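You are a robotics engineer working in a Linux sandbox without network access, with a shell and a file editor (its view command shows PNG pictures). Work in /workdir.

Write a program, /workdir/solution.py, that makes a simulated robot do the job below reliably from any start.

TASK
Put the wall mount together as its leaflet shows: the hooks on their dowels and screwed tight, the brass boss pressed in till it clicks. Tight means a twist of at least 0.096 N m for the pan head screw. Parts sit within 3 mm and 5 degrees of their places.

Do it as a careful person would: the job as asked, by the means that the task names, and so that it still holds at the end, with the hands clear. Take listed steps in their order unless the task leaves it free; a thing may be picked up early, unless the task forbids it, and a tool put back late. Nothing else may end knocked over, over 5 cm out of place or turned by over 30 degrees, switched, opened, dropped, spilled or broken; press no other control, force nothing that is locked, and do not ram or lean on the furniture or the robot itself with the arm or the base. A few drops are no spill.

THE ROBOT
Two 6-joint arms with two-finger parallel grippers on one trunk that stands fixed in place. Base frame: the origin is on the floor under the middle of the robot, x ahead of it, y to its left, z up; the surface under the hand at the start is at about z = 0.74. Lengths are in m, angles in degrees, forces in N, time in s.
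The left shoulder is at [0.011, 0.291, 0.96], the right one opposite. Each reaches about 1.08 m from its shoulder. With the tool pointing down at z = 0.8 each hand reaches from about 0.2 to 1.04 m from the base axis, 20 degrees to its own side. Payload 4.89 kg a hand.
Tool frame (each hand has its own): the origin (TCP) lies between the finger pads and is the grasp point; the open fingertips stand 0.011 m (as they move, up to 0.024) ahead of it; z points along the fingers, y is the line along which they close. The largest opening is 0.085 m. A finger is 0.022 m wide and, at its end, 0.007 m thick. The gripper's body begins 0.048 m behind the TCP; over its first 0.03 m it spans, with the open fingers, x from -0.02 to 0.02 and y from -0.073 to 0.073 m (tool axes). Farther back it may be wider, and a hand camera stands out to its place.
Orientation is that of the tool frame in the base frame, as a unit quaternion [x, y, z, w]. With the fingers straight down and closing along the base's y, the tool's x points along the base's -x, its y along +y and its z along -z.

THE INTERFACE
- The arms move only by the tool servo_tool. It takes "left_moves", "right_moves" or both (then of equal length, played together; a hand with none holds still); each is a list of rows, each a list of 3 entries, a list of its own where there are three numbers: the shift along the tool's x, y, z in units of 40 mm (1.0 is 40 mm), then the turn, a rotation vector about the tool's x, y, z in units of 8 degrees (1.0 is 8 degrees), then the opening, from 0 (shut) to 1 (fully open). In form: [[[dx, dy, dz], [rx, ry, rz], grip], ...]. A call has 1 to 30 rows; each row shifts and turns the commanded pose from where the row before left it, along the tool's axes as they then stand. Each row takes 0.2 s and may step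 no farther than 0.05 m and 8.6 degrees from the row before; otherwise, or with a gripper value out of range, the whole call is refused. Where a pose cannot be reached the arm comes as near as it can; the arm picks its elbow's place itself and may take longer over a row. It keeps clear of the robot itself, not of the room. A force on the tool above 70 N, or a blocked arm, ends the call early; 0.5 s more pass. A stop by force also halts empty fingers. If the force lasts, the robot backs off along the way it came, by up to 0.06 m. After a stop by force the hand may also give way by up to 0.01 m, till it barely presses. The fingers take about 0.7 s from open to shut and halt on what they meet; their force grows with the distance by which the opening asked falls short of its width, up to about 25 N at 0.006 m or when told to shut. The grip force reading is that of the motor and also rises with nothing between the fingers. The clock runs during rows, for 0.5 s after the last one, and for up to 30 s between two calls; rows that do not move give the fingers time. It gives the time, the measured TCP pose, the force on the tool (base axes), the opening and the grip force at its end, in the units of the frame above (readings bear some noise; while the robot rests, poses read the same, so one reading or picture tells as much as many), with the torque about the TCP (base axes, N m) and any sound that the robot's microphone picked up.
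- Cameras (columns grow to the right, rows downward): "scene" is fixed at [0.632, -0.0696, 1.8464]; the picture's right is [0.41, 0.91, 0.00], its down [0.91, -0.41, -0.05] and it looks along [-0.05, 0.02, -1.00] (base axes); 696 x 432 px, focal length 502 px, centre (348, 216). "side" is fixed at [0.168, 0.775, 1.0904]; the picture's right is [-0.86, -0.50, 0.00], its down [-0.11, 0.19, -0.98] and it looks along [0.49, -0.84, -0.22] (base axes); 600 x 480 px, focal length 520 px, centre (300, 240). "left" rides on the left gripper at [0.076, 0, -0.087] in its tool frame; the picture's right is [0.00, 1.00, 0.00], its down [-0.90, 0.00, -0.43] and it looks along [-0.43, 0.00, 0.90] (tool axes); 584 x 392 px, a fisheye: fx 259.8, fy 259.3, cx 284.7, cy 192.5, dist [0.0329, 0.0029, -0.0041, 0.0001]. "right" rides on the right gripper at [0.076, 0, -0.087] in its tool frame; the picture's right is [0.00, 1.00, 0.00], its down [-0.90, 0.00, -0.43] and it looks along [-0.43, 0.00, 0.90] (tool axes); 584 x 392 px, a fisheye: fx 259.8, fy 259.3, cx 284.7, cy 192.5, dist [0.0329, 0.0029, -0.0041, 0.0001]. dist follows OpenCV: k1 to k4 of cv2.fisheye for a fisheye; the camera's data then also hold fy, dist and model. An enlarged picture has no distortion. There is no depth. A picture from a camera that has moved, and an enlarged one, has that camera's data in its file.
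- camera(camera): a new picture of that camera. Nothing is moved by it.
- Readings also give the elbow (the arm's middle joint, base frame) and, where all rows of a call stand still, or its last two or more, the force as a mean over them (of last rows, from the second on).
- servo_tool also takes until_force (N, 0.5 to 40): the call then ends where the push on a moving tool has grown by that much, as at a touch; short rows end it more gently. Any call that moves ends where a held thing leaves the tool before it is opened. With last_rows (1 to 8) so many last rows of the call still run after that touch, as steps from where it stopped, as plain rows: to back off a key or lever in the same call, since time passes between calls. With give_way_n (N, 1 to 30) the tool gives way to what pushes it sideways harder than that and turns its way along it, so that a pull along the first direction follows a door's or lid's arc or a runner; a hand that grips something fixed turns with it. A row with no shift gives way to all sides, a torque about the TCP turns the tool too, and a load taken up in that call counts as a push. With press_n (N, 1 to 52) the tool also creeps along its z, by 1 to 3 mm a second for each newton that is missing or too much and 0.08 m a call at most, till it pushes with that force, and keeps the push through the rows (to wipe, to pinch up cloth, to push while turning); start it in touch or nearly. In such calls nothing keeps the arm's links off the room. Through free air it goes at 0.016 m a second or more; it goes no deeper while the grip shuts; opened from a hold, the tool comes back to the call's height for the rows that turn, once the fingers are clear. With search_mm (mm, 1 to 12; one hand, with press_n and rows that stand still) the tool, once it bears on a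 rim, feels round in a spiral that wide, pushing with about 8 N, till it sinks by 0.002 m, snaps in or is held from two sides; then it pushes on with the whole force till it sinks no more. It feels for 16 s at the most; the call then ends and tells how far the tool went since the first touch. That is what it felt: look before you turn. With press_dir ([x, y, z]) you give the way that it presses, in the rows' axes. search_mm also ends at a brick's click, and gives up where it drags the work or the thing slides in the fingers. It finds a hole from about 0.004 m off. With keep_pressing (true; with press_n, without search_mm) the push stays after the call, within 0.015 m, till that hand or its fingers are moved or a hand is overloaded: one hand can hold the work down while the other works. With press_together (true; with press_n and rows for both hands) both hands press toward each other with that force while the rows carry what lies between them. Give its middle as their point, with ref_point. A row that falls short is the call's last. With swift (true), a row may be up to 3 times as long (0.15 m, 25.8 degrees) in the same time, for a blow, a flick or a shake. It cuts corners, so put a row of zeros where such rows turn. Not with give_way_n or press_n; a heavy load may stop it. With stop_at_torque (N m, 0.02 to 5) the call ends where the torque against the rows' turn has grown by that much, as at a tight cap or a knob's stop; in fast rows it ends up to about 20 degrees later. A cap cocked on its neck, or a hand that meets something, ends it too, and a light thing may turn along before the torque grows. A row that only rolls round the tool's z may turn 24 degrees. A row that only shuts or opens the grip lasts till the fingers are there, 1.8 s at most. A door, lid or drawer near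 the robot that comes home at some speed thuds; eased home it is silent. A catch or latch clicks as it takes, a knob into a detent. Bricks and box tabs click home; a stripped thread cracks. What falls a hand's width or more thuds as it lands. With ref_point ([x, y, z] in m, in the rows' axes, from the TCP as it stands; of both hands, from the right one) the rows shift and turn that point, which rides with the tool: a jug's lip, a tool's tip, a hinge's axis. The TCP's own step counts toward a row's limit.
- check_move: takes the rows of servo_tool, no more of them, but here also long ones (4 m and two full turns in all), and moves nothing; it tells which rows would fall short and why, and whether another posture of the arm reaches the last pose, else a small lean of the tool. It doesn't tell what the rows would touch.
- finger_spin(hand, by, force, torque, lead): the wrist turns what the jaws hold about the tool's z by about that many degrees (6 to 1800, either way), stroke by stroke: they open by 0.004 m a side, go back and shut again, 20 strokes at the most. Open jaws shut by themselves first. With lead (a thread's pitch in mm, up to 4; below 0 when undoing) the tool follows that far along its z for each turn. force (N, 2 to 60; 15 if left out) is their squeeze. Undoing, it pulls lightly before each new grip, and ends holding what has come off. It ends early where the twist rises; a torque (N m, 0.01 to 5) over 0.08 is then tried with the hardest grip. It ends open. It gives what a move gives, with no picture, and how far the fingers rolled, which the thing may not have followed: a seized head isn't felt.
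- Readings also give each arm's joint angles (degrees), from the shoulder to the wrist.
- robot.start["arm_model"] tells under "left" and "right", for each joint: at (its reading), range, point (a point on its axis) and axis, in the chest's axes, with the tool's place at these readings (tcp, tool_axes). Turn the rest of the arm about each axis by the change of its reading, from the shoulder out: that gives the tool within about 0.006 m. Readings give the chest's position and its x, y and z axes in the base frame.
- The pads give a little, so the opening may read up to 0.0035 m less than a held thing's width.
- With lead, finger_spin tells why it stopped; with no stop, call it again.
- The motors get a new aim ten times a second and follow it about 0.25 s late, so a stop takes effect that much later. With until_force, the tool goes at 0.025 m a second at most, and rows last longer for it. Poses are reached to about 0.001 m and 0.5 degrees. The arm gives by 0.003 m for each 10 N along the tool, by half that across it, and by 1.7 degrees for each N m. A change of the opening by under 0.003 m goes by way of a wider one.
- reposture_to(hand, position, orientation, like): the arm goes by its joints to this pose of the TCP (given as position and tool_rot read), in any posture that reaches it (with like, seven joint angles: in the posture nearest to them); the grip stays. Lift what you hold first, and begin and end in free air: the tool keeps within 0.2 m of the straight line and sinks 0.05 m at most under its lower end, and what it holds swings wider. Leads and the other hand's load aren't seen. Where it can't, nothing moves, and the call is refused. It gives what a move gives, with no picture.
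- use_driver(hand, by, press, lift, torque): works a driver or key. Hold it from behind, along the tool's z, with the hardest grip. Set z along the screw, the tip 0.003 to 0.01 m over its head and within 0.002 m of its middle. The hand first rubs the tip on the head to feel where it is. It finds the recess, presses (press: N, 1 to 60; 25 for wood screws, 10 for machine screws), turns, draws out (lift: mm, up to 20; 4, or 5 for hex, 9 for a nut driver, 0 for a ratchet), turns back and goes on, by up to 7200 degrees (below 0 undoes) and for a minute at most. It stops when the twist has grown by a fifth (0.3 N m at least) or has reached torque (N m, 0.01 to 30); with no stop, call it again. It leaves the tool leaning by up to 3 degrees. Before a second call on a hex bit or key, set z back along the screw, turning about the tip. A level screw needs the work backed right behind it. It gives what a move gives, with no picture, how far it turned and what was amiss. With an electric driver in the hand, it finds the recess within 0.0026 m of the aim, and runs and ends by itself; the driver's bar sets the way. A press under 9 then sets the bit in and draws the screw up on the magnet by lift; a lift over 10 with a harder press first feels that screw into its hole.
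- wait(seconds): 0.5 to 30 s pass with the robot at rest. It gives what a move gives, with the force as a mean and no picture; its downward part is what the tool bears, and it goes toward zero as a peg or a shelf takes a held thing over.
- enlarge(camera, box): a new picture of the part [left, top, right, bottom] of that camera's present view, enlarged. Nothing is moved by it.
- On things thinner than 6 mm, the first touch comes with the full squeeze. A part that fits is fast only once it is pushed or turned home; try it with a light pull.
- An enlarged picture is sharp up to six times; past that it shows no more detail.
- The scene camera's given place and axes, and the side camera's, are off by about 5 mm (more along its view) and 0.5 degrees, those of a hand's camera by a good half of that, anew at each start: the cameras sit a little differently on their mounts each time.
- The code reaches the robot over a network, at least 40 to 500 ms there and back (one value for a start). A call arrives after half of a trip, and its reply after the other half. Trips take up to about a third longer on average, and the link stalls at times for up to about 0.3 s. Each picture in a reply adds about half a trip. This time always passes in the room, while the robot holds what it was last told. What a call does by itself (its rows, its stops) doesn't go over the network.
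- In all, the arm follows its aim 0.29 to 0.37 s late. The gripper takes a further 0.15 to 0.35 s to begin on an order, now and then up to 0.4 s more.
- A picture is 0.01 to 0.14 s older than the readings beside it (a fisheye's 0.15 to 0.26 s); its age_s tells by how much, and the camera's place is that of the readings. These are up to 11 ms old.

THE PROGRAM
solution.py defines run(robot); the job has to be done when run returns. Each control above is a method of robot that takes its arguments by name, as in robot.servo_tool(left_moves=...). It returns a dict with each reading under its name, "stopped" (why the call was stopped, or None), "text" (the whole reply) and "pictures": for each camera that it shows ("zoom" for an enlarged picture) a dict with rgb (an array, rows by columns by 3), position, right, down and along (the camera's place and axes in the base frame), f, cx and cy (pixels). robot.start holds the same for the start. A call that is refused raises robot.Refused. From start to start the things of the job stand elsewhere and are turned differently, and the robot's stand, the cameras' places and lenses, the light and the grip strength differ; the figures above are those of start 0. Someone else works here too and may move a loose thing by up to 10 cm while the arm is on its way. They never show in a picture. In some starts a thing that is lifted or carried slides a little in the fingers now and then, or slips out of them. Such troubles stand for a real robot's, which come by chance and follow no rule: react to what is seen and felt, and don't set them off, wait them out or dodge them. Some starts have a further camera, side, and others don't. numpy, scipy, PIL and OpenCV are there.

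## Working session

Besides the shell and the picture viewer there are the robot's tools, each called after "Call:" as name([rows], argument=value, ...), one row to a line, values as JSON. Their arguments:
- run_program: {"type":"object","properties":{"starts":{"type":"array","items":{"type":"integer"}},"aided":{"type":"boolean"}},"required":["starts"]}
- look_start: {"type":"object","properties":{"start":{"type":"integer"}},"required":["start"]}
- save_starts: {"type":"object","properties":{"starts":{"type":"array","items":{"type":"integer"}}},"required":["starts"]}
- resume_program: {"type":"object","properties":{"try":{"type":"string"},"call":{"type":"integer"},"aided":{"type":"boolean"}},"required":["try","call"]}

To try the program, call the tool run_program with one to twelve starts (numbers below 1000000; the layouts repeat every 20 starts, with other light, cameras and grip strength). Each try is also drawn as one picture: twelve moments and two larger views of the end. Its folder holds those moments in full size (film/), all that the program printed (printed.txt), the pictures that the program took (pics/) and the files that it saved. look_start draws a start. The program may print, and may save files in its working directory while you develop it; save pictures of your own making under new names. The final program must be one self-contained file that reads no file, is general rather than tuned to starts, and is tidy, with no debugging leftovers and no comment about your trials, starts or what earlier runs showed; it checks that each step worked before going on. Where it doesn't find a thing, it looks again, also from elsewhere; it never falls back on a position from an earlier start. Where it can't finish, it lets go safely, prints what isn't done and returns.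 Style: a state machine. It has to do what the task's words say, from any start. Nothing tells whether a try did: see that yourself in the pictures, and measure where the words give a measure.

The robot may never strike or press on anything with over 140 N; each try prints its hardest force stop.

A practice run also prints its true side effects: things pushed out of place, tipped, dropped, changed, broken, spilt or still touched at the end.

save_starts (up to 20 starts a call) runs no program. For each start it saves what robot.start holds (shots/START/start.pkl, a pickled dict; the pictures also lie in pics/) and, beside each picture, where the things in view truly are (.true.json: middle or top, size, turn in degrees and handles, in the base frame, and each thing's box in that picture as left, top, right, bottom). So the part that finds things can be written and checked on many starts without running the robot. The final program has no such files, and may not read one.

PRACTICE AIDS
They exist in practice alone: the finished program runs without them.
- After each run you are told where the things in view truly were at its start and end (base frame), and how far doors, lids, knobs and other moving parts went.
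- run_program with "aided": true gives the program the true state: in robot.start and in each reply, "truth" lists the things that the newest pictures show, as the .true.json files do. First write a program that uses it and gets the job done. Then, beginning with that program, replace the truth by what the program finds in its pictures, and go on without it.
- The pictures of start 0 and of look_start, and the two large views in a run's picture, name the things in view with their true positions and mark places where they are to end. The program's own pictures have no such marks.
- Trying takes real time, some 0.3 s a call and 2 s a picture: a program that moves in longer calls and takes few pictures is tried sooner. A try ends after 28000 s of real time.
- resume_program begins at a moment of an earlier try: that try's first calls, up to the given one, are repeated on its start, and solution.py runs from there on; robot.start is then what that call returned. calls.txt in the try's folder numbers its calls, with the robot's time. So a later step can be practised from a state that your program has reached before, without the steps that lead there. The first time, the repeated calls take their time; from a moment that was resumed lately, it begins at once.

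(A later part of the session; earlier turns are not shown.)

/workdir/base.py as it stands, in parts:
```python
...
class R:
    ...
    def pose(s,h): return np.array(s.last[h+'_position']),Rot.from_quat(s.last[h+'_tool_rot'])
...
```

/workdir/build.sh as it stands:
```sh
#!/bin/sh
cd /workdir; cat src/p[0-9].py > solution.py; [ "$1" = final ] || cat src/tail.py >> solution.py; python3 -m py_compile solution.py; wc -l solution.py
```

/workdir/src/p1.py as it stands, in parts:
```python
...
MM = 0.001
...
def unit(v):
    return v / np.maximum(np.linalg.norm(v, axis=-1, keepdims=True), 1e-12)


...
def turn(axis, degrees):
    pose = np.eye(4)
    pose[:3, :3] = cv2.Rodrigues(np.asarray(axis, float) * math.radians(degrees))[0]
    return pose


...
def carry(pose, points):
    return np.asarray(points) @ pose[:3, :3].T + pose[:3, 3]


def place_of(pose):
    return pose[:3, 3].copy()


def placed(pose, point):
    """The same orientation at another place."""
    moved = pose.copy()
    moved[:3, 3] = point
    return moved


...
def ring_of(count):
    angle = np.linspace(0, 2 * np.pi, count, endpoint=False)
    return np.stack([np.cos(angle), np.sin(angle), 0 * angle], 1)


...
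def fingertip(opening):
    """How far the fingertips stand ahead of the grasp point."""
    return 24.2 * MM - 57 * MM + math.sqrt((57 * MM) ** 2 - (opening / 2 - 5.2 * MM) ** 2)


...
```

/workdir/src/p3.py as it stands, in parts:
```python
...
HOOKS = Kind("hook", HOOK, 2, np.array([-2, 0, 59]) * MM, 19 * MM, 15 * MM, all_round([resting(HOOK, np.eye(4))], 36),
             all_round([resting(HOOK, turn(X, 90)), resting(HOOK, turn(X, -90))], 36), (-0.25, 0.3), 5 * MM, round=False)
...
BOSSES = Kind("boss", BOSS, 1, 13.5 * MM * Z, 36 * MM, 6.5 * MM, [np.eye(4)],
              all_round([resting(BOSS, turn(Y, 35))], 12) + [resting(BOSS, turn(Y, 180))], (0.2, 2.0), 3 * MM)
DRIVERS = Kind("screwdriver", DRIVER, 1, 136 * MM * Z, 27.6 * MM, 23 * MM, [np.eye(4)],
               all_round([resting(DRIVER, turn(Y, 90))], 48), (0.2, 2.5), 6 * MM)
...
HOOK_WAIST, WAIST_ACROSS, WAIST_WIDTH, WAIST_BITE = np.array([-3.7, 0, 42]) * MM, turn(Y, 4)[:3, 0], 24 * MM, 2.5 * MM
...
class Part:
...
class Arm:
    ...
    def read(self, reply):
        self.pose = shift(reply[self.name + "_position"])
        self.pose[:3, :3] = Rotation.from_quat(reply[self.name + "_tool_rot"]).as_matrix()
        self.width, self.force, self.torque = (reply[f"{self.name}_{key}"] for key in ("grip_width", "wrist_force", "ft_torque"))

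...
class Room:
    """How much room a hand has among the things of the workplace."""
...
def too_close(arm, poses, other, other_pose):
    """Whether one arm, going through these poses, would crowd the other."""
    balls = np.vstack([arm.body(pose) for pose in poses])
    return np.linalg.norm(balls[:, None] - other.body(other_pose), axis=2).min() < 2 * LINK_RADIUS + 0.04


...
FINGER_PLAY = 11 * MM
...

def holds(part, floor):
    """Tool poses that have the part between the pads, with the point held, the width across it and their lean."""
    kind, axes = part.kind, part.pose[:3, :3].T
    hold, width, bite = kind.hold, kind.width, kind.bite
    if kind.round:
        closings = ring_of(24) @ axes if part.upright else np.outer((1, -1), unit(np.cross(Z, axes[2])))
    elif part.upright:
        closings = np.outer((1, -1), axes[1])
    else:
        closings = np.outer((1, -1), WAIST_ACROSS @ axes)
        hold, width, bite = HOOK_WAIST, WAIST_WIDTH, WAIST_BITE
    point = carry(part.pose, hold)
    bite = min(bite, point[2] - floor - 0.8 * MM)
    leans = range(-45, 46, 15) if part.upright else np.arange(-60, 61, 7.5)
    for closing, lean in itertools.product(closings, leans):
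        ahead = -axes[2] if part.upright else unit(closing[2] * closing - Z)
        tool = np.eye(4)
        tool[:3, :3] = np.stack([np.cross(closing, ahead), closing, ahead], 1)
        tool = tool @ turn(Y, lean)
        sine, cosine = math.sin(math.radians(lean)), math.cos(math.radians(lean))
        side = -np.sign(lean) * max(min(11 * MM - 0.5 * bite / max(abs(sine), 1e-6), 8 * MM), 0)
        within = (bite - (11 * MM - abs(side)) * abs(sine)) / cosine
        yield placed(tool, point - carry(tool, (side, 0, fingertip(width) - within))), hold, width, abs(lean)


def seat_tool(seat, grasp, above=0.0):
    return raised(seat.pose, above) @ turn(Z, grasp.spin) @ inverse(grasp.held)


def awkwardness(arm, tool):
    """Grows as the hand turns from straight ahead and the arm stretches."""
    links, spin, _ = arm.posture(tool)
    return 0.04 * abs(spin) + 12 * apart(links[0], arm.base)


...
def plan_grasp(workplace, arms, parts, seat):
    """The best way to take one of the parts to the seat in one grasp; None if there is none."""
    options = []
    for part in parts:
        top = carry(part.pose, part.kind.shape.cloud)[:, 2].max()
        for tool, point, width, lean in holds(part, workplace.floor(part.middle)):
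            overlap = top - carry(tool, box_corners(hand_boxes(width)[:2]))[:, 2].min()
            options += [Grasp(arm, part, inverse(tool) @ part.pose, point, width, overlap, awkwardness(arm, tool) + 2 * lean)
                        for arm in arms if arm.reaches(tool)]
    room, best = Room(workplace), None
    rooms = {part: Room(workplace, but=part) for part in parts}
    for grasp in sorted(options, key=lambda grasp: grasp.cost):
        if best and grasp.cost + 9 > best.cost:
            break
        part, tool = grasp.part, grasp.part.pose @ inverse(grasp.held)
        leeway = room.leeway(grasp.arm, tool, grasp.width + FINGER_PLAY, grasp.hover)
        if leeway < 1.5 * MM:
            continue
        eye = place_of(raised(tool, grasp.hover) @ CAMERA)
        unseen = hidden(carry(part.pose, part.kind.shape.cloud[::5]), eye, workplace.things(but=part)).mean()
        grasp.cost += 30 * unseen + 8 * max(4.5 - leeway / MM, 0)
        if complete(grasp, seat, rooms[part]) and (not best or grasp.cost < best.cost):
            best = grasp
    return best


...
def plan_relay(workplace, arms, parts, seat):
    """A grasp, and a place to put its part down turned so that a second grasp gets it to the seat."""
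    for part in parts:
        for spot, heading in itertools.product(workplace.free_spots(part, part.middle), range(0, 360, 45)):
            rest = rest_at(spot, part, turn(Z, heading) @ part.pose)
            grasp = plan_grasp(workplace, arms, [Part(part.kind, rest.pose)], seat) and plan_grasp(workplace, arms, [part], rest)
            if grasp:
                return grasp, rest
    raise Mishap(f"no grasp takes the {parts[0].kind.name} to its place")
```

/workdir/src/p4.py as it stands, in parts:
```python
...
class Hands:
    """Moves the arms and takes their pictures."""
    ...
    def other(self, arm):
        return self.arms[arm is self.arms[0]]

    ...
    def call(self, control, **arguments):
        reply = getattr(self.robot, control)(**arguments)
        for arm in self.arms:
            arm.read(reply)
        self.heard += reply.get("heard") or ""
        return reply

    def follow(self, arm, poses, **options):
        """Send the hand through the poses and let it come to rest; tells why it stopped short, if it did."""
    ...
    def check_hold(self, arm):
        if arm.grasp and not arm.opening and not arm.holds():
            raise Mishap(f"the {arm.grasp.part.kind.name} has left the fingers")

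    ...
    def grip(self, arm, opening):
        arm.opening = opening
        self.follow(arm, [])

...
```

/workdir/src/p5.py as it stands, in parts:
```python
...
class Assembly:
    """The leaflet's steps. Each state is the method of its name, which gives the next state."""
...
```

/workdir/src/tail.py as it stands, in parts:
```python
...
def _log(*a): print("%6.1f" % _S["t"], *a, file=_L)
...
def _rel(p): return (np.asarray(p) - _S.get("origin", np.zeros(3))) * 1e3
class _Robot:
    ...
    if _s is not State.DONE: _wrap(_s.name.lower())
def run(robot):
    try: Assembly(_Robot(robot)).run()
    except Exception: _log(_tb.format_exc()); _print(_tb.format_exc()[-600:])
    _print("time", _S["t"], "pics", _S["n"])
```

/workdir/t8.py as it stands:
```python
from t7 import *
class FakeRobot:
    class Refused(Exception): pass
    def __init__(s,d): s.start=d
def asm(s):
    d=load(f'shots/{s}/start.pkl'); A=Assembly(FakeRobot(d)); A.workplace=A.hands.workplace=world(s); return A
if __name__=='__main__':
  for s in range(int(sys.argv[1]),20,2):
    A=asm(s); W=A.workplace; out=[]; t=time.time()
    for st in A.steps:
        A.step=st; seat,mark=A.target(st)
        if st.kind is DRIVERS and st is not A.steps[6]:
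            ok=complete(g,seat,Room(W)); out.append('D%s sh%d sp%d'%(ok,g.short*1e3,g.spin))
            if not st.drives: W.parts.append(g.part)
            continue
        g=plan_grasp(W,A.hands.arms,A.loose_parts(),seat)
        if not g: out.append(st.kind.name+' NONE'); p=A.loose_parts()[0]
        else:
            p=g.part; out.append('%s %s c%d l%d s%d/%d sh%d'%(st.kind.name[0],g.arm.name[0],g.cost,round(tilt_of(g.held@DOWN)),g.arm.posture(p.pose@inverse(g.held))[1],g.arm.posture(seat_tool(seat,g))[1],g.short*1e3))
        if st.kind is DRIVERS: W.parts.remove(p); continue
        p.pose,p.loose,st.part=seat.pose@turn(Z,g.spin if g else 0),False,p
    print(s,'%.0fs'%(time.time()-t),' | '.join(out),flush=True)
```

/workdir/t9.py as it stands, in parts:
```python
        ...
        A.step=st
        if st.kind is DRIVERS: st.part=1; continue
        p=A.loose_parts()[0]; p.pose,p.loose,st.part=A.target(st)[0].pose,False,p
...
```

View /workdir/runs/013_start17/film.png

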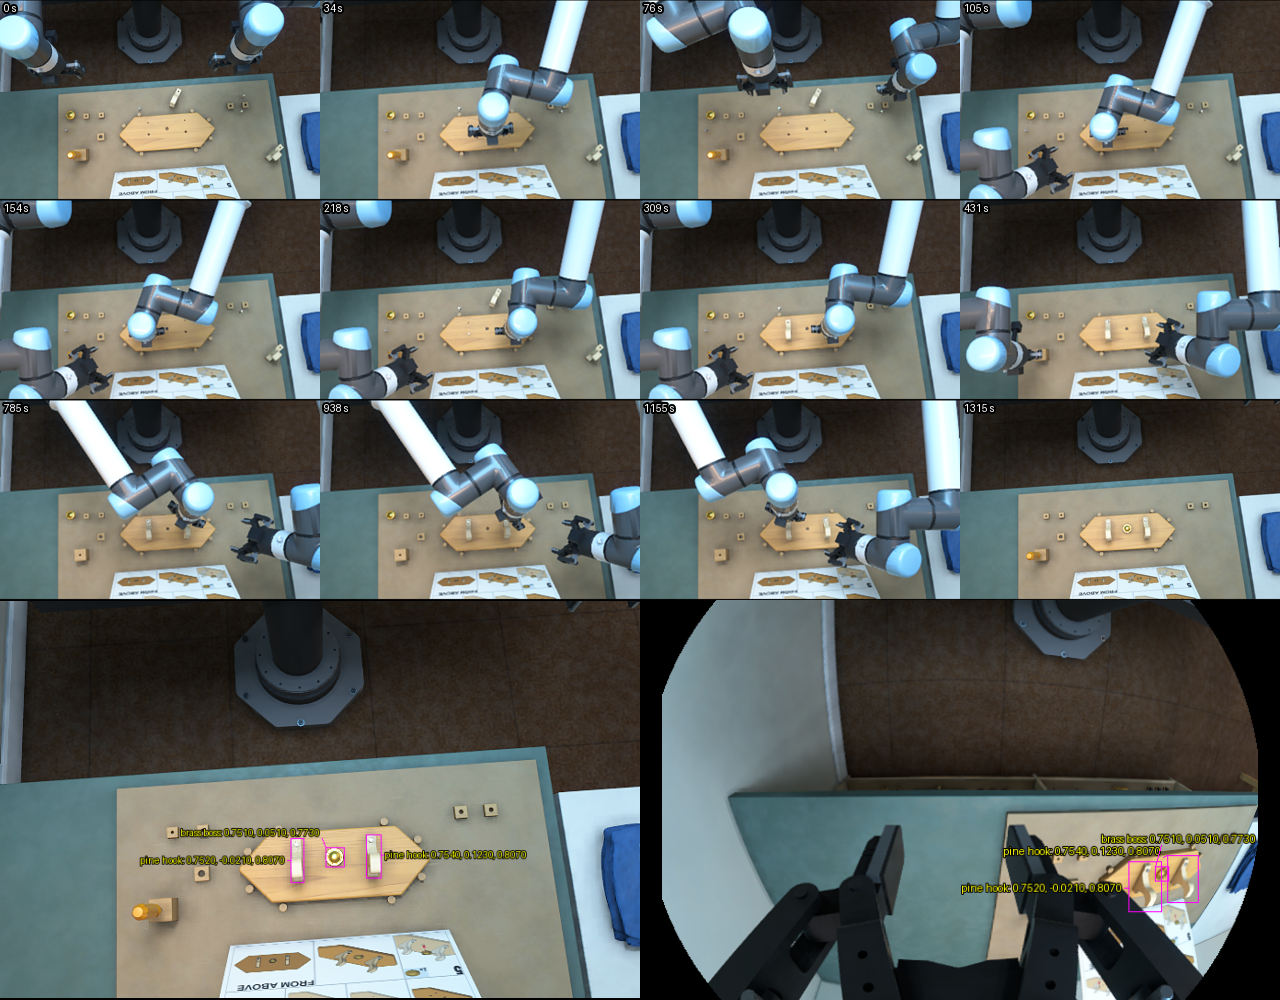

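```bash
cd /workdir && python3 - <<'EOF'
s=open('src/p3.py').read()
a=s.index('def holds(part, floor):'); b=s.index('def seat_tool')
s=s[:a]+'''def pinches(part):
    """Ways to have the part between the pads: the point held, the line of closing, the width there, and the bite."""
    kind, (_, sideways, axis) = part.kind, part.pose[:3, :3].T
    if part.upright:
        closings = ring_of(24)[:12] @ part.pose[:3, :3].T if kind.round else [sideways]
        return [(kind.hold, closing, kind.width, kind.bite) for closing in closings]
    if kind is HOOKS:
        return [(HOOK_WAIST, part.pose[:3, :3] @ WAIST_ACROSS, WAIST_WIDTH, WAIST_BITE)]
    level = unit(np.cross(Z, axis))
    ways = [(kind.hold, level, kind.width, kind.bite)]
    if kind is BOSSES:
        ways += [(kind.hold, carry(turn(axis, angle), level), kind.width, kind.bite) for angle in (-25, 25)]
    elif kind is not DRIVERS:
        ways.append((kind.shape.middle, axis, kind.shape.high[2], kind.bite))
    return ways


def holds(part, floor):
    """Tool poses that have the part between the pads, with the point held, the width across it and their lean."""
    leans = range(-45, 46, 15) if part.upright else np.arange(-60, 61, 7.5)
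    for (hold, line, width, bite), sign, lean in itertools.product(pinches(part), (1, -1), leans):
        point, closing = carry(part.pose, hold), sign * line
        bite = min(bite, point[2] - floor - abs(closing[2]) * (width + FINGER_PLAY) / 2 - 0.8 * MM)
        ahead = -part.pose[:3, 2] if part.upright else unit(closing[2] * closing - Z)
        tool = np.eye(4)
        tool[:3, :3] = np.stack([np.cross(closing, ahead), closing, ahead], 1)
        tool = tool @ turn(Y, lean)
        sine, cosine = math.sin(math.radians(lean)), math.cos(math.radians(lean))
        side = -np.sign(lean) * max(min(11 * MM - 0.5 * bite / max(abs(sine), 1e-6), 8 * MM), 0)
        within = (bite - (11 * MM - abs(side)) * abs(sine)) / cosine
        if bite > MM:
            yield placed(tool, point - carry(tool, (side, 0, fingertip(width) - within))), hold, width, abs(lean)


'''+s[b:]
s=s.replace('''            grasp = plan_grasp(workplace, arms, [Part(part.kind, rest.pose)], seat) and plan_grasp(workplace, arms, [part], rest)
            if grasp:
''','''            grasp = plan_grasp(workplace, arms, [part], rest)
            if grasp and plan_grasp(workplace, arms, [Part(part.kind, rest.pose)], seat):
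''')
open('src/p3.py','w').write(s)
EOF
sed -i 's/if st.kind is DRIVERS: st.part=1; continue/if st.kind is DRIVERS:\n            st.part=1; continue/' t9.py
(timeout 570 python3 t9.py 0 14 1,5 > /tmp/a0.txt 2>&1 &) ; timeout 570 python3 t9.py 1 12 9,8 > /tmp/a1.txt 2>&1; sleep 5; sort -k2,2 /tmp/a0.txt /tmp/a1.txt
```

```text
1 boss at [ 62. 253. -19.] axis [ 0.29 -0.5   0.82] direct 22s left cost 70 lean 15 seatlean 24 short 4
1 boss at [-96. 188. -19.] axis [-0.29 -0.5   0.82] direct 37s right cost 69 lean 15 seatlean 24 short 4
14 boss at [ -5. 292. -19.] axis [-0.   -0.57  0.82] direct 27s left cost 65 lean 15 seatlean 24 short 4
3 boss at [-127.  -87.  -19.] axis [-0.   -0.57  0.82] direct 39s right cost 68 lean 15 seatlean 24 short 4
4 boss at [-28.   8.   0.] axis [ 0.  0. -1.] NONE 229s 
6 boss at [ -19. -213.  -19.] axis [-0.   -0.57  0.82] direct 18s right cost 70 lean 15 seatlean 24 short 4
7 boss at [ -57. -346.  -19.] axis [0.29 0.5  0.82] direct 8s right cost 70 lean 15 seatlean 24 short 4
7 boss at [-61. 158. -19.] axis [-0.29 -0.5   0.82] NONE 36s 
8 boss at [-23. -28.   0.] axis [0.57 0.   0.82] relay 37s right cost 54 lean 14 seatlean 32 short 0
9 boss at [  87. -249.  -19.] axis [-0.57  0.    0.82] direct 6s right cost 69 lean 15 seatlean 24 short 4
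9 boss at [-154.  121.  -19.] axis [-0.5  -0.29  0.82] direct 26s right cost 67 lean 15 seatlean 24 short 4
0 dowel at [-128.  119.  -19.] axis [0. 1. 0.] direct 6s left cost 156 lean 37 seatlean 52 short 6
10 dowel at [30. 31.  0.] axis [-0.26  0.97  0.  ] direct 3s left cost 180 lean 30 seatlean 59 short 8
14 dowel at [  82. -270.  -19.] axis [-0.5   0.87  0.  ] direct 6s right cost 156 lean 30 seatlean 59 short 8
16 dowel at [-31.  21.   0.] axis [-0.71  0.71  0.  ] relay 10s right cost 40 lean 0 seatlean 90 short 0
17 dowel at [ -90. -321.  -19.] axis [-0.26  0.97  0.  ] relay 7s right cost 80 lean 7 seatlean 90 short 0
17 dowel at [ 65. 337. -19.] axis [1. 0. 0.] relay 7s left cost 23 lean 0 seatlean 90 short 0
18 dowel at [-46. 318. -19.] axis [0.87 0.5  0.  ] relay 7s left cost 132 lean 29 seatlean 119 short 0
19 dowel at [ 95. 130. -19.] axis [-0.97  0.26  0.  ] NONE 21s 
5 dowel at [   2. -291.  -19.] axis [0.87 0.5  0.  ] NONE 15s 
6 dowel at [-121.  -35.  -19.] axis [-0.87  0.5   0.  ] direct 4s right cost 161 lean 37 seatlean 52 short 6
7 dowel at [-100.  211.  -19.] axis [0.97 0.26 0.  ] direct 3s left cost 156 lean 37 seatlean 52 short 6
7 dowel at [-151.  161.  -19.] axis [-0.87  0.5   0.  ] direct 5s left cost 154 lean 30 seatlean 59 short 8
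7 dowel at [-34. 273. -19.] axis [0.71 0.71 0.  ] direct 4s left cost 157 lean 37 seatlean 52 short 6
8 dowel at [-108. -286.  -19.] axis [-0.26  0.97  0.  ] NONE 15s 
1 screw at [ 51. 289. -19.] axis [1.   0.   0.08] direct 1s left cost 134 lean 29 seatlean 55 short 0
1 screw at [-58. 273. -19.] axis [-0.5   0.86  0.08] relay 4s left cost 23 lean 4 seatlean 90 short 0
11 screw at [  52. -348.  -19.] axis [ 0.86 -0.5   0.08] relay 7s right cost 181 lean 45 seatlean 90 short 0
11 screw at [-133.   90.  -19.] axis [-0.   -1.    0.08] direct 2s right cost 134 lean 29 seatlean 55 short 0
12 screw at [  0. -81.   0.] axis [-0.96  0.26  0.08] NONE 25s 
13 screw at [28. 18.  0.] axis [0.7  0.7  0.08] relay 5s right cost 49 lean 4 seatlean 90 short 0
15 screw at [-100. -314.  -19.] axis [-0.96 -0.26  0.08] direct 1s right cost 173 lean 52 seatlean 32 short 0
16 screw at [-121.  331.  -19.] axis [ 0.86 -0.5   0.08] direct 1s left cost 152 lean 29 seatlean 55 short 0
16 screw at [-82. -54. -19.] axis [-0.7   0.7   0.08] direct 2s left cost 161 lean 52 seatlean 32 short 0
18 screw at [-91.  27. -19.] axis [-0.7  -0.7   0.08] direct 3s left cost 138 lean 30 seatlean 55 short 0
2 screw at [ 81. 328. -19.] axis [-0.26 -0.96  0.08] direct 1s left cost 137 lean 29 seatlean 55 short 0
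4 screw at [-52. 164. -19.] axis [-0.   -1.    0.08] relay 5s left cost 220 lean 60 seatlean 90 short 0
7 screw at [  68. -309.  -19.] axis [-0.5  -0.86  0.08] NONE 14s 
9 screw at [ 87. -28. -19.] axis [ 0.96 -0.26  0.08] relay 4s right cost 30 lean 0 seatlean 85 short 0
1 screwdriver at [ 41. 204. -19.] axis [ 0.97 -0.26  0.  ] relay 5s left cost 23 lean 0 seatlean 89 short 0
10 screwdriver at [-48. 257. -19.] axis [-0.61 -0.79  0.  ] direct 1s right cost 141 lean 29 seatlean 60 short 0
12 screwdriver at [ -50. -276.  -19.] axis [0. 1. 0.] direct 1s right cost 136 lean 29 seatlean 59 short 0
15 screwdriver at [  49. -216.  -19.] axis [-0.99  0.13  0.  ] NONE 6s 
16 screwdriver at [ -1. 292. -19.] axis [ 0.13 -0.99  0.  ] direct 1s right cost 139 lean 29 seatlean 59 short 0
17 screwdriver at [  55. -235.  -19.] axis [0.71 0.71 0.  ] NONE 15s 
17 screwdriver at [  91. -245.  -19.] axis [0.97 0.26 0.  ] NONE 6s 
19 screwdriver at [-28. 200. -19.] axis [0.71 0.71 0.  ] relay 3s left cost 21 lean 0 seatlean 89 short 0
19 screwdriver at [-93. 184. -19.] axis [0.92 0.38 0.  ] NONE 12s 
7 screwdriver at [  7. 247. -19.] axis [0.97 0.26 0.  ] relay 5s left cost 24 lean 0 seatlean 89 short 0
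9 screwdriver at [ 55. 270. -19.] axis [ 0.87 -0.5   0.  ] relay 8s left cost 25 lean 0 seatlean 89 short 0
```

```bash
cd /workdir && python3 - <<'EOF'
s=open('src/p3.py').read()
s=s.replace('''    elif kind is not DRIVERS:
        ways.append''','''    elif kind is DRIVERS:
        ways += [(kind.hold + along * MM * Z, level, kind.width, kind.bite) for along in (-22, 14)]
    else:
        ways.append''')
s=s.replace('''"""Tool poses that have the part between the pads, with the point held, the width across it and their lean."""''','''"""Tool poses that have the part between the pads, with the point held, the width across it and how askew they are."""''')
s=s.replace('''        if bite > MM:
            yield placed(tool, point - carry(tool, (side, 0, fingertip(width) - within))), hold, width, abs(lean)
''','''        askew = abs(lean) + 100 * abs(closing[2]) + 0.3 * np.linalg.norm(hold - part.kind.hold) / MM
        if bite > MM:
            yield placed(tool, point - carry(tool, (side, 0, fingertip(width) - within))), hold, width, askew
''')
s=s.replace("for tool, point, width, lean in holds(","for tool, point, width, askew in holds(").replace("awkwardness(arm, tool) + 2 * lean)","awkwardness(arm, tool) + 2 * askew)")
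open('src/p3.py','w').write(s)
s=open('src/tail.py').read()
s=s.replace('def run(robot):','''DROPS, SKIP_DRIVE = ("dowel", "hook", "screw", "boss"), True
_tr = Hands.travel
def _travel(s, arm, goal):
    if arm.grasp and arm.grasp.part.kind.name in _S["drops"]:
        _S["drops"].remove(arm.grasp.part.kind.name)
        route = Room(s.workplace).route(arm, goal); other = s.other(arm)
        if too_close(arm, route, other, other.aim): _tr(s, other, other.rest)
        k = int(max(_S["rng"].uniform(-0.3, 0.9), 0) * len(route)); s.follow(arm, route[:k + 1])
        _log("PRINT dev: DROP %s at %s" % (arm.grasp.part.kind.name, _rel(place_of(arm.pose @ arm.grasp.held)).round().tolist()))
        s.grip(arm, arm.grasp.width + 0.012); s.call("wait", seconds=1); s.grip(arm, 0)
        s.check_hold(arm)
    return _tr(s, arm, goal)
Hands.travel = _travel
def run(robot):
    _S["drops"] = list(DROPS); _S["rng"] = np.random.default_rng(int(abs(sum(robot.start["left_position"])) * 1e4))''')
s=s.replace("    try: Assembly(_Robot(robot)).run()\n","""    A = Assembly(_Robot(robot))
    if SKIP_DRIVE: A.steps = [st for st in A.steps if st.kind is not DRIVERS]
    try: A.run()
""")
open('src/tail.py','w').write(s)
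EOF
./build.sh; timeout 300 python3 t9.py 1 4 9,8
```

```text
1880 solution.py
9 boss at [  87. -249.  -19.] axis [-0.57  0.    0.82] direct 6s right cost 117 lean 15 seatlean 24 short 4
16 screwdriver at [ -1. 292. -19.] axis [ 0.13 -0.99  0.  ] direct 2s right cost 139 lean 29 seatlean 59 short 0
8 boss at [-23. -28.   0.] axis [0.57 0.   0.82] relay 20s right cost 102 lean 14 seatlean 32 short 0
7 screwdriver at [  7. 247. -19.] axis [0.97 0.26 0.  ] relay 13s left cost 24 lean 0 seatlean 89 short 0
4 boss at [-28.   8.   0.] axis [ 0.  0. -1.] NONE 225s 
15 screwdriver at [  49. -216.  -19.] axis [-0.99  0.13  0.  ] NONE 28s 
```

Call:
run_program(starts=[2,3,18,19], aided=true)

```text
start 2: the program ran to its end; ended at 747 s after 400 calls; force stops 0; side effects: none; picture: runs/014_start2/film.png
truly, at the start (base frame, m): beech dowel middle [0.599, 0.119, 0.767], turned 111.0 degrees; pine hook middle [0.649, 0.126, 0.788], turned -150.0 degrees; beech dowel middle [0.654, 0.328, 0.767], turned 33.0 degrees; pine hook middle [0.811, 0.364, 0.788], turned 8.0 degrees; pan head screw middle [0.627, -0.323, 0.766], turned 149.0 degrees; pan head screw middle [0.672, -0.088, 0.766], turned -86.0 degrees; brass boss middle [0.742, -0.364, 0.762], turned 146.0 degrees; amber screwdriver middle [0.828, -0.379, 0.837], turned -90.0 degrees; pointed oiled plaque middle [0.763, -0.05, 0.761], turned -90.0 degrees; wall mount project board middle [0.838, -0.05, 0.771], turned -90.0 degrees; wall mount leaflet middle [1.0, -0.05, 0.885], turned -90.0 degrees
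truly, at the end (base frame, m): beech dowel middle [0.767, 0.025, 0.771], turned 101.0 degrees; pine hook middle [0.751, -0.119, 0.807], turned -90.0 degrees; beech dowel middle [0.766, -0.119, 0.771], turned 34.0 degrees; pine hook middle [0.751, 0.025, 0.807], turned -90.0 degrees; pan head screw middle [0.722, -0.12, 0.784], turned 148.0 degrees; pan head screw middle [0.722, 0.024, 0.784], turned -58.0 degrees; brass boss middle [0.623, -0.089, 0.762], turned -137.0 degrees
Setback while about to put in the right dowel: the dowel has left the fingers
Setback while about to put in the left dowel: the dowel does not go in
Setback while about to put on the right hook: the hook has left the fingers
Setback while about to put in the left screw: the screw has left the fingers
Setback while about to press in the boss: the boss is not where it was
Setback while about to press in the boss: the boss has left the fingers
Setback while about to press in the boss: the boss has slid too far in the fingers
Setback while about to press in the boss: no grasp takes the boss to its place
Setback while about to press in the boss: no grasp takes the boss to its place
Setback while about to press in the boss: no grasp takes the boss to its place
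Setback while about to press in the boss: no grasp takes the boss to its place
Setback while about to press in the boss: no grasp takes the boss to its place
Not done: press in the boss
time 746.7 pics 106

start 3: the program ran to its end; ended at 547 s after 291 calls; force stops 0; side effects: none; picture: runs/014_start3/film.png
truly, at the start (base frame, m): beech dowel middle [0.502, 0.19, 0.767], turned -24.0 degrees; pine hook middle [0.725, 0.282, 0.788], turned -88.0 degrees; beech dowel middle [0.786, 0.287, 0.767], turned -94.0 degrees; pine hook middle [0.527, 0.419, 0.788], turned 59.0 degrees; pan head screw middle [0.612, -0.263, 0.766], turned -6.0 degrees; pan head screw middle [0.695, -0.217, 0.766], turned -61.0 degrees; brass boss middle [0.549, -0.118, 0.762], turned -126.0 degrees; amber screwdriver middle [0.728, -0.279, 0.837], turned -90.0 degrees; pointed oiled plaque middle [0.663, 0.05, 0.761], turned -90.0 degrees; wall mount project board middle [0.738, 0.05, 0.771], turned -90.0 degrees
truly, at the end (base frame, m): beech dowel middle [0.668, -0.022, 0.771], turned -29.0 degrees; pine hook middle [0.653, -0.022, 0.807], turned -90.0 degrees; beech dowel middle [0.667, 0.122, 0.771], turned 73.0 degrees; pine hook middle [0.651, 0.122, 0.807], turned -90.0 degrees; pan head screw middle [0.622, 0.122, 0.784], turned -19.0 degrees; pan head screw middle [0.623, -0.022, 0.784], turned -46.0 degrees; brass boss middle [0.65, 0.05, 0.773], turned -172.0 degrees; amber screwdriver middle [0.728, -0.279, 0.837], turned -90.0 degrees
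Setback while about to put in the right dowel: the dowel has left the fingers
Setback while about to put on the right hook: the hook has left the fingers
Setback while about to put in the left screw: the screw has left the fingers
Setback while about to press in the boss: the boss has left the fingers
Setback while about to press in the boss: the place for the part is not to be seen
time 547.3 pics 85

start 18: the program ran to its end; ended at 317 s after 171 calls; force stops 0; side effects: none; picture: runs/014_start18/film.png
truly, at the start (base frame, m): beech dowel middle [0.601, 0.293, 0.767], turned 37.0 degrees; pine hook middle [0.785, 0.278, 0.788], turned 116.0 degrees; beech dowel middle [0.726, 0.4, 0.767], turned -130.0 degrees; pine hook middle [0.835, 0.333, 0.788], turned 93.0 degrees; pan head screw middle [0.621, -0.169, 0.766], turned 81.0 degrees; pan head screw middle [0.738, -0.395, 0.766], turned 18.0 degrees; brass boss middle [0.593, 0.034, 0.762], turned -84.0 degrees; amber screwdriver middle [0.828, -0.329, 0.837], turned -90.0 degrees; pointed oiled plaque middle [0.763, 0.0, 0.761], turned -90.0 degrees
truly, at the end (base frame, m): beech dowel middle [0.767, 0.069, 0.771], turned 35.0 degrees; pine hook middle [0.772, 0.066, 0.78], turned 35.0 degrees; beech dowel middle [0.767, -0.075, 0.771], turned -124.0 degrees; pine hook middle [0.751, -0.075, 0.807], turned -90.0 degrees; pan head screw middle [0.621, -0.169, 0.766], turned 81.0 degrees; pan head screw middle [0.738, -0.395, 0.766], turned 18.0 degrees; brass boss middle [0.593, 0.034, 0.762], turned -84.0 degrees
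Setback while about to put in the right dowel: the dowel has left the fingers
Setback while about to put on the right hook: the left hand did not get through: stopped in row 10 (left hand): the held thing left the tool; the commanded pose is now the measured one
Setback while about to put on the right hook: the left hand did not get through: stopped in row 12 (left hand): the held thing left the tool; the commanded pose is now the measured one
Setback while about to put on the left hook: no grasp takes the hook to its place
Setback while about to put on the left hook: no grasp takes the hook to its place
Setback while about to put on the left hook: no grasp takes the hook to its place
Setback while about to put on the left hook: no grasp takes the hook to its place
Setback while about to put on the left hook: no grasp takes the hook to its place
Setback while about to put on the left hook: no grasp takes the hook to its place
Setback while about to put on the left hook: no grasp takes the hook to its place
Not done: put on the left hook
Not done: put in the left screw
Not done: put in the right screw
Not done: press in the boss
time 316.5 pics 50

start 19: the program ran to its end; ended at 296 s after 170 calls; force stops 0; side effects: none; picture: runs/014_start19/film.png
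truly, at the start (base frame, m): beech dowel middle [0.733, 0.209, 0.767], turned -162.0 degrees; pine hook middle [0.589, 0.118, 0.788], turned -46.0 degrees; beech dowel middle [0.85, 0.261, 0.767], turned -166.0 degrees; pine hook middle [0.564, 0.388, 0.788], turned 136.0 degrees; pan head screw middle [0.574, -0.069, 0.766], turned -131.0 degrees; pan head screw middle [0.775, -0.277, 0.766], turned 103.0 degrees; brass boss middle [0.678, -0.275, 0.762], turned -131.0 degrees; amber screwdriver middle [0.778, -0.329, 0.837], turned -90.0 degrees; pointed oiled plaque middle [0.713, 0.0, 0.761], turned -90.0 degrees; wall mount project board middle [0.788, 0.0, 0.771], turned -90.0 degrees; wall mount leaflet middle [0.95, 0.0, 0.885], turned -90.0 degrees
truly, at the end (base frame, m): beech dowel middle [0.719, -0.072, 0.771], turned 173.0 degrees; pine hook middle [0.685, 0.239, 0.788], turned -48.0 degrees; beech dowel middle [0.719, 0.072, 0.771], turned -166.0 degrees; pine hook middle [0.564, 0.388, 0.788], turned 136.0 degrees; pan head screw middle [0.574, -0.069, 0.766], turned -131.0 degrees; pan head screw middle [0.775, -0.277, 0.766], turned 103.0 degrees; brass boss middle [0.678, -0.275, 0.762], turned -131.0 degrees; amber screwdriver middle [0.778, -0.329, 0.837], turned -90.0 degrees
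Setback while about to put in the right dowel: the dowel has left the fingers
Setback while about to put on the right hook: the hook is not to be made out between the fingers
Setback while about to put on the right hook: the hook is not to be made out between the fingers
Setback while about to put on the right hook: the hook is not to be made out between the fingers
Setback while about to put on the right hook: the hook is not to be made out between the fingers
Setback while about to put on the right hook: the hook is not to be made out between the fingers
Setback while about to put on the right hook: the hook is not to be made out between the fingers
Setback while about to put on the right hook: the hook is not to be made out between the fingers
Setback while about to put on the right hook: the hook is not to be made out between the fingers
Setback while about to put on the right hook: the hook is not to be made out between the fingers
Setback while about to put on the right hook: the hook is not to be made out between the fingers
Setback while about to put on the right hook: the hook is not to be made out between the fingers
Setback while about to put on the right hook: the hook is not to be made out between the fingers
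Setback while about to put on the right hook: the hook is not to be made out between the fingers
Not done: put on the right hook
Not done: put on the left hook
Not done: put in the left screw
Not done: put in the right screw
Not done: press in the boss
time 296.1 pics 64
```

```bash
cd /workdir && python3 sm.py 014 | cut -c1-900
```

```text
===== runs/014_start2
   0 right dowel: FIN CAL SUR APP PIC AIM [[DROP dowel at [-110.0, 380.0, 4.0]]] [[the dowel has left the fingers]] REC SEA APP PIC AIM(0.60 d1 r1) INS... AIM(0.63 d0 r0) INS.. REL CHE
 159 left dowel: APP PIC AIM(0.48 d1 r2) INS... AIM(0.58 d1 r0) INS... AIM(0.63 d1 r1) INS... AIM(0.58 d0 r1) INS... [[the dowel does not go in]] REC AIM(0.59 d1 r1) INS.. REL CHE
 308 right hook: APP PIC AIM [[DROP hook at [-92.0, 137.0, 13.0]]] [[the hook has left the fingers]] REC SEA APP PIC AIM(0.53 d1 r0) INS. REL CHE
 388 left hook: APP PIC AIM(0.57 d1 r1) INS. REL CHE
 435 left screw: APP PIC AIM [[DROP screw at [-76.0, -46.0, 25.0]]] [[the screw has left the fingers]] REC SEA APP PIC AIM(0.82 d1 r1) INS. REL CHE
 508 right screw: APP PIC AIM(0.80 d1 r1) INS. REL CHE
 545 the boss: APP [[the boss is not where it was]] REC APP PIC AIM [[DROP boss at [-21.0, -110.0, 89.0]]] [[the boss has left the fingers]] REC SEA APP PIC AIM?(0.41 d8 r25) [[the boss has slid too far in the fingers]] REC SET. SEA [[no grasp takes the boss to its place]] REC [[no grasp takes the boss to its place]] REC [[no grasp takes the boss to its place]] REC [[no grasp takes the boss to its place]] REC [[no grasp takes the boss to its place]] GIV FIN [[press in the boss]] END 746.7
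===== runs/014_start3
   0 right dowel: FIN CAL SUR APP PIC AIM [[DROP dowel at [-104.0, 69.0, 10.0]]] [[the dowel has left the fingers]] REC SEA APP PIC AIM(0.54 d1 r1) INS. REL CHE
 124 left dowel: APP PIC AIM(0.48 d1 r1) INS.. REL CHE
 167 right hook: APP PIC AIM [[DROP hook at [65.0, 188.0, 19.0]]] [[the hook has left the fingers]] REC SEA APP PIC AIM(0.58 d10 r15) INS. REL CHE
 234 left hook: APP PIC AIM(0.52 d0 r0) INS. REL CHE
 273 left screw: APP PIC AIM [[DROP screw at [-53.0, -314.0, 1.0]]] [[the screw has left the fingers]] REC SEA APP PIC AIM(0.73 d1 r1) INS. REL CHE
 344 right screw: APP PIC AIM(0.74 d1 r2) INS. REL CHE
 373 the boss: APP PIC AIM [[DROP boss at [-87.0, -124.0, 34.0]]] [[the boss has left the fingers]] REC SEA APP PIC AIM??(0.62 d1 r2) [[the place for the part is not to be seen]] REC REL AIM?(0.61 d1 r1) INS... AIM?(0.63 d1 r0) INS.. REL CHE PRE <snap> CHE FIN END 547.3
===== runs/014_start18
   0 right dowel: FIN CAL SUR APP PIC AIM [[DROP dowel at [-21.0, -4.0, 23.0]]] [[the dowel has left the fingers]] REC SEA APP PIC AIM(0.58 d0 r1) INS... REL CHE
 134 left dowel: APP PIC AIM(0.45 d1 r1) INS... REL CHE
 177 right hook: APP PIC AIM [[DROP hook at [7.0, 155.0, 25.0]]] [[the left hand did not get through: stopped in row 10 (left hand): the held thing left the tool; the commanded pose is now the measured one]] REC SEA APP PIC AIM [[the left hand did not get through: stopped in row 12 (left hand): the held thing left the tool; the commanded pose is now the measured one]] REC SEA APP PIC AIM(0.62 d3 r3) INS. REL CHE [[no grasp takes the hook to its place]]
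 278 left hook: REC [[no grasp takes the hook to its place]] REC [[no grasp takes the hook to its place]] REC [[no grasp takes the hook to its place]] REC [[no grasp takes the hook to its place]] REC [[no grasp takes the hook to its place]] REC [[no grasp takes the hook to its place]] GIV FIN [[put on the left hook]] [[put in the left screw]] [[put in the right screw]] [[press in the boss]] END 316.5
===== runs/014_start19
   0 right dowel: FIN CAL SUR APP PIC AIM [[DROP dowel at [21.0, 211.0, 13.0]]] [[the dowel has left the fingers]] REC SEA APP PIC AIM(0.62 d1 r1) INS... REL CHE
 142 left dowel: APP PIC AIM(0.48 d1 r1) INS.. REL CHE
 184 right hook: APP PIC AIM [[DROP hook at [-95.0, 104.0, 14.0]]](0.10 d15 r4) [[the hook is not to be made out between the fingers]] REC AIM(0.14 d22 r15) [[the hook is not to be made out between the fingers]] REC AIM(0.14 d22 r15) [[the hook is not to be made out between the fingers]] REC AIM(0.14 d22 r15) [[the hook is not to be made out between the fingers]] REC AIM(0.14 d22 r15) [[the hook is not to be made out between the fingers]] REC AIM(0.11 d21 r17) [[the hook is not to be made out between the fingers]] REC AIM(0.12 d14 r6) [[the hook is not to be made out between the fingers]] REC AIM(0.11 d21 r17) [[the hook is not to be made out between the fingers]] REC AIM(0.12 d14 r6) [[the hook is not to be made out between the fingers]] REC AIM(0.12 d14 r5) [[the hook is not to be made out between the fingers]] REC AIM(0.12 d14 r6) [[the hook is not to be made out between the fingers]]
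```

```bash
cd /workdir && awk '/== APPROACH put on the right hook/,0' runs/014_start19/log.txt | cut -c1-330 | grep -v "        err" | head -50
```

```text
 183.8 == APPROACH put on the right hook
 188.0     #113 servo_ l n7  at [-113.9  126.2   99. ] F[ 0.9  0.7 -0.2] T[-0.01  0.02  0.  ] w30.1 
 188.0     pic 37 left f372
 188.0       fit refit HOOK [37] 0.73 seen 1.00 at [-111.69  128.78  -17.99] d [0.22 0.52 0.  ] dr [ 0.    0.   -0.27]
 188.0     pic 38 left f679
 188.0       fit refit HOOK [38] 0.65 seen 1.00 at [-111.83  128.53  -17.99] d [0.08 0.27 0.  ] dr [ 0.    0.   -0.13]
 188.0 grasp left cost 19 lean 0 spin 0 short 0 [-123.02  117.8    17.86]
 188.0 == PICK put on the right hook
 190.3     #116 servo_ l n2  at [-113.7  125.9   87. ] F[-0.4 -0.4 -0.6] T[0. 0. 0.] w29.6 
 191.5     #117 servo_ l n2  at [-113.5  126.5   84.8] F[0.  0.4 0.1] T[0.02 0.03 0.01] w29.6 
 192.7     #118 servo_ l n2  at [-114.1  126.9   85.7] F[-0.1  0.1 -0.2] T[ 0.01  0.01 -0.06] w30.0 
 195.4     #119 servo_ l n9 {'until_force': 5} at [-113.5  127.1   50. ] F[-0.4  0.3 -0.3] T[-0.01  0.02  0.  ] w29.4 
 197.1     #120 servo_ l n1  at [-113.5  127.1   50. ] F[-0.1 -0.6 -0.9] T[ 0.01 -0.04  0.01] w18.6 
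 199.4     #121 servo_ l n7  at [-113.6  128.3   78.8] F[-0.6  0.2  0. ] T[ 0.    0.01 -0.02] w18.6 
 199.4 == AIM put on the right hook
 200.9     #122 servo_ l n2  at [-97.  102.9  81.7] F[-0.1  0.3 -0.1] T[-0.01 -0.01  0.01] w18.6 
 200.9 PRINT dev: DROP hook at [-95.0, 104.0, 14.0]
 202.7     #123 servo_ l n1  at [-97.  103.1  81.8] F[-0.1  0.2  0. ] T[ 0.03  0.   -0.02] w31.1 
 204.4     #124 wait l n0 {'seconds': 1} at [-97.  103.1  81.8] F[0.6 0.3 0. ] T[ 0.01 -0.02  0.04] w31.1 
 205.8     #125 servo_ l n1  at [-97.  103.1  81.8] F[ 0.2 -0.4  0.7] T[-0.04  0.03 -0.02] w19.1 
 208.1     #126 servo_ l n7  at [ -1.  -48.8 101.6] F[-0.4  0.1 -0.5] T[-0.03 -0.05 -0.01] w19.1 
 208.1     pic 39 left f529
 208.1     pic 40 right f1296
 208.1       fit find DOWEL [39] 0.57 seen 1.00 at [  6.38 -71.97 -13.94] d [ 0.96 -0.08  0.  ] dr [0. 0. 0.]
 208.1       mark 39 (array([ 0.96, -0.08,  0.  ]), array([  5.86, -71.82,  16.06]))
 208.1       fit find DOWEL [40] 0.53 seen 1.00 at [  6.42 -72.24 -13.94] d [ 1.   -0.35  0.  ] dr [0. 0. 0.]
 208.1       mark 40 (array([ 1.  , -0.35,  0.  ]), array([  5.9 , -72.09,  16.06]))
 208.1       fit fit_held HOOK [39, 40] 0.10 seen 0.82 at [-13.49 -47.6   37.61] d [-14.69   1.16   4.  ] dr [ 0.95  4.21 -0.53]
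 208.1 truth [('dowel', [6.0, -72.0, 1.0], 173.0, 0), ('hook', [-42.0, -47.0, 66.0], -91.0, 35), ('dowel', [6.0, 72.0, 1.0], -166.0, 0), ('hook', [-149.0, 388.0, 18.0], 136.0, 0), ('screw', [-139.0, -69.0, -4.0], -131.0, 0), ('screw', [62.0, -277.0, -4.0], 103.0, 0), ('boss', [-35.0, -275.0, -8.0], -131.0, 0), ('plaque', [1.0, 0
 208.1 cpu 4.1
 208.1 PRINT Setback while about to put on the right hook: the hook is not to be made out between the fingers
 208.1 == RECOVER put on the right hook
 208.1 truth [('dowel', [6.0, -72.0, 1.0], 173.0, 0), ('hook', [-42.0, -47.0, 66.0], -91.0, 35), ('dowel', [6.0, 72.0, 1.0], -166.0, 0), ('hook', [-149.0, 388.0, 18.0], 136.0, 0), ('screw', [-139.0, -69.0, -4.0], -131.0, 0), ('screw', [62.0, -277.0, -4.0], 103.0, 0), ('boss', [-35.0, -275.0, -8.0], -131.0, 0), ('plaque', [1.0, 0
 208.1 == NEXT_STEP put on the right hook
 208.1 == AIM put on the right hook
 213.6     #129 servo_ l n2  at [ -1.  -48.6 101.7] F[ 0.8  0.1 -0.4] T[ 0.    0.01 -0.01] w19.1 
 213.6     pic 41 left f529
 213.6     pic 42 right f1296
 213.6       fit find DOWEL [41] 0.56 seen 1.00 at [  6.29 -71.96 -13.94] d [ 0.87 -0.07  0.  ] dr [0. 0. 0.]
 213.6       mark 41 (array([ 0.87, -0.07,  0.  ]), array([  5.77, -71.81,  16.06]))
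 213.6       fit find DOWEL [42] 0.57 seen 1.00 at [  6.31 -71.85 -13.94] d [0.89 0.04 0.  ] dr [0. 0. 0.]
 213.6       mark 42 (array([0.89, 0.04, 0.  ]), array([  5.79, -71.7 ,  16.06]))
 213.6       fit fit_held HOOK [41, 42] 0.14 seen 0.82 at [-19.38 -47.5   41.83] d [-20.59   1.05   8.12] dr [ 1.19 15.24 -1.1 ]
 213.6 truth [('dowel', [6.0, -72.0, 1.0], 173.0, 0), ('hook', [-42.0, -47.0, 66.0], -91.0, 35), ('dowel', [6.0, 72.0, 1.0], -166.0, 0), ('hook', [-149.0, 388.0, 18.0], 136.0, 0), ('screw', [-139.0, -69.0, -4.0], -131.0, 0), ('screw', [62.0, -277.0, -4.0], 103.0, 0), ('boss', [-35.0, -275.0, -8.0], -131.0, 0), ('plaque', [1.0, 0
 213.6 cpu 3.9
 213.6 PRINT Setback while about to put on the right hook: the hook is not to be made out between the fingers
 213.6 == RECOVER put on the right hook
 213.6 truth [('dowel', [6.0, -72.0, 1.0], 173.0, 0), ('hook', [-42.0, -47.0, 66.0], -91.0, 35), ('dowel', [6.0, 72.0, 1.0], -166.0, 0), ('hook', [-149.0, 388.0, 18.0], 136.0, 0), ('screw', [-139.0, -69.0, -4.0], -131.0, 0), ('screw', [62.0, -277.0, -4.0], 103.0, 0), ('boss', [-35.0, -275.0, -8.0], -131.0, 0), ('plaque', [1.0, 0
 213.6 == NEXT_STEP put on the right hook
 213.6 == AIM put on the right hook
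```

```bash
cd /workdir && awk '/def insert/,/def release/' src_v1/p5.py; awk '/def settle/,/def grip/' src_v1/p4.py;  awk '/def fit_held/,0' src_v1/p4.py; awk '/def aim/,/def insert/' src_v1/p5.py
```

```text
    def insert(self):
        """Lower the part into its seat; where it lands on the rim, lift it and try again close by."""
        hands, grasp, seat = self.hands, self.grasp, self.seat
        arm = grasp.arm
        rim = seat_tool(seat, grasp, seat.depth)
        for _ in range(3):
            wander = 0.3 * MM * math.sqrt(max(self.pecks - 1, 0)) * turn(Z, 137.5 * self.pecks)[:3, 0]
            self.pecks += 1
            hands.settle(arm, shift(wander) @ raised(rim, 3 * MM), 0.5 * MM)
            hands.lower(arm, rim[2, 3] - 4 * MM, 3, 1.2 * MM)
            if arm.pose[2, 3] < rim[2, 3] - 2.2 * MM:
                home = seat_tool(seat, grasp, grasp.short)
                hands.lower(arm, home[2, 3] - 1.5 * MM * (not grasp.short), 4, 2 * MM)
                return State.RELEASE
            hands.go(arm, raised(arm.aim, 4 * MM))
        if self.pecks % 12 == 0:
            raise Mishap(f"the {grasp.part.kind.name} does not go in")
        return State.AIM

    def let_go(self, arm):
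        grasp = arm.grasp
        grasp.part.pose = arm.pose @ grasp.held
        self.hands.grip(arm, grasp.width + FINGER_PLAY)
        arm.grasp, self.last_seen = None, grasp.part.middle
        self.hands.go(arm, raised(arm.aim, grasp.hover), 0.012)

    def release(self):
    def settle(self, arm, goal, tolerance):
        """Go to the pose and take out what the readings show to be left over."""
        self.go(arm, goal)
        for _ in range(4):
            error = goal @ inverse(arm.pose)
            miss = place_of(goal) - place_of(arm.pose)
            if np.linalg.norm(miss * (1, 1, 0.5)) < tolerance and np.linalg.norm(turn_vector(error)) < 0.35:
                break
            arm.aim = placed(turn(turn_vector(error), -0.7) @ goal, place_of(goal) - 0.7 * miss)
            self.go(arm, goal)

    def lower(self, arm, level, force, step):
        """Go straight down to this height of the tool; tells whether something stopped the hand before."""
        goal = raised(arm.aim, level - arm.aim[2, 3])
        before = arm.force[2]
        stopped = self.follow(arm, arm.between(arm.aim, goal, step, 8), until_force=force)
        if stopped:
            arm.aim = raised(goal, arm.pose[2, 3] - level - max(arm.force[2] - before, 0) * GIVE)
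        self.check_hold(arm)
        return bool(stopped)

    def grip(self, arm, opening):
def fit_held(views, arm, others):
    """Find the part between the fingers, where it may have slid or swung."""
    grasp = arm.grasp
    shape, pose = grasp.part.kind.shape, arm.pose @ grasp.held
    frame = placed(arm.pose, carry(pose, grasp.part.kind.hold))
    best = fit(views, shape, pose, [2, 0.7, 2, 1, 4, 1], 2 * MM, frame, others=others)
    slides = sorted(itertools.product((0, -4, 4, -8, 8), (0, 4, -4, 8, 12), (0, -8, 8, -18, 18, -30, 30)),
                    key=lambda slide: np.linalg.norm(np.divide(slide, (4, 5, 9))))
    for x, z, swung in slides[1:70]:
        if best.score > 0.5:
            break
        guess = frame @ shift(x * MM, 0, z * MM) @ turn(Y, swung) @ inverse(frame) @ pose
        found = fit(views, shape, guess, [3, 1, 3, 2, 6, 2], 3 * MM, frame, others=others)
        if found.score > best.score + 0.05:
            best = found
    return best
    def aim(self):
        """Carry the part over its seat and see both at once, with this hand's camera and from the side."""
        hands, workplace, grasp, mark = self.hands, self.workplace, self.grasp, self.mark
        arm, shape = grasp.arm, grasp.part.kind.shape
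        tool = self.hover()
        hands.travel(arm, tool)
        body = carry(tool @ grasp.held, shape.cloud[shape.cloud[:, 2] < 0.075])
        body = body[::max(len(body) // 40, 1)]
        facing = -hands.other(arm).side * Y
        hands.watch(arm, tool, np.vstack([mark.outline] * 3 + [body - 2 * shape.high[1] * facing]))
        both = np.vstack([mark.outline, body])
        centre, span = (both.min(0) + both.max(0)) / 2, np.linalg.norm(np.ptp(both, axis=0)) + 0.015
        views = [hands.look(each, centre, span) for each in (arm, hands.other(arm))]
        others = workplace.things(but=mark.part) + [(shape, arm.pose @ grasp.held)]
        here, there = (mark.find(view, others) for view in views)
        if here is None and there is None:
            raise Mishap("the place for the part is not to be seen")
        if here is not None and there is not None and np.linalg.norm(here - there) < 3 * MM:
            self.observer_shift = here - there
        views[1].displace(self.observer_shift)
        seen = here if here is not None else there + self.observer_shift
        self.seat.pose, mark.centre = shift(seen - mark.centre) @ self.seat.pose, seen
        found = fit_held(views, arm, workplace.things())
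        if found.score < 0.25:
            raise Mishap(f"the {grasp.part.kind.name} is not to be made out between the fingers")
        grasp.held = inverse(arm.pose) @ found.pose
        return State.DRIVE if self.step.drives else State.INSERT

    def insert(self):
```

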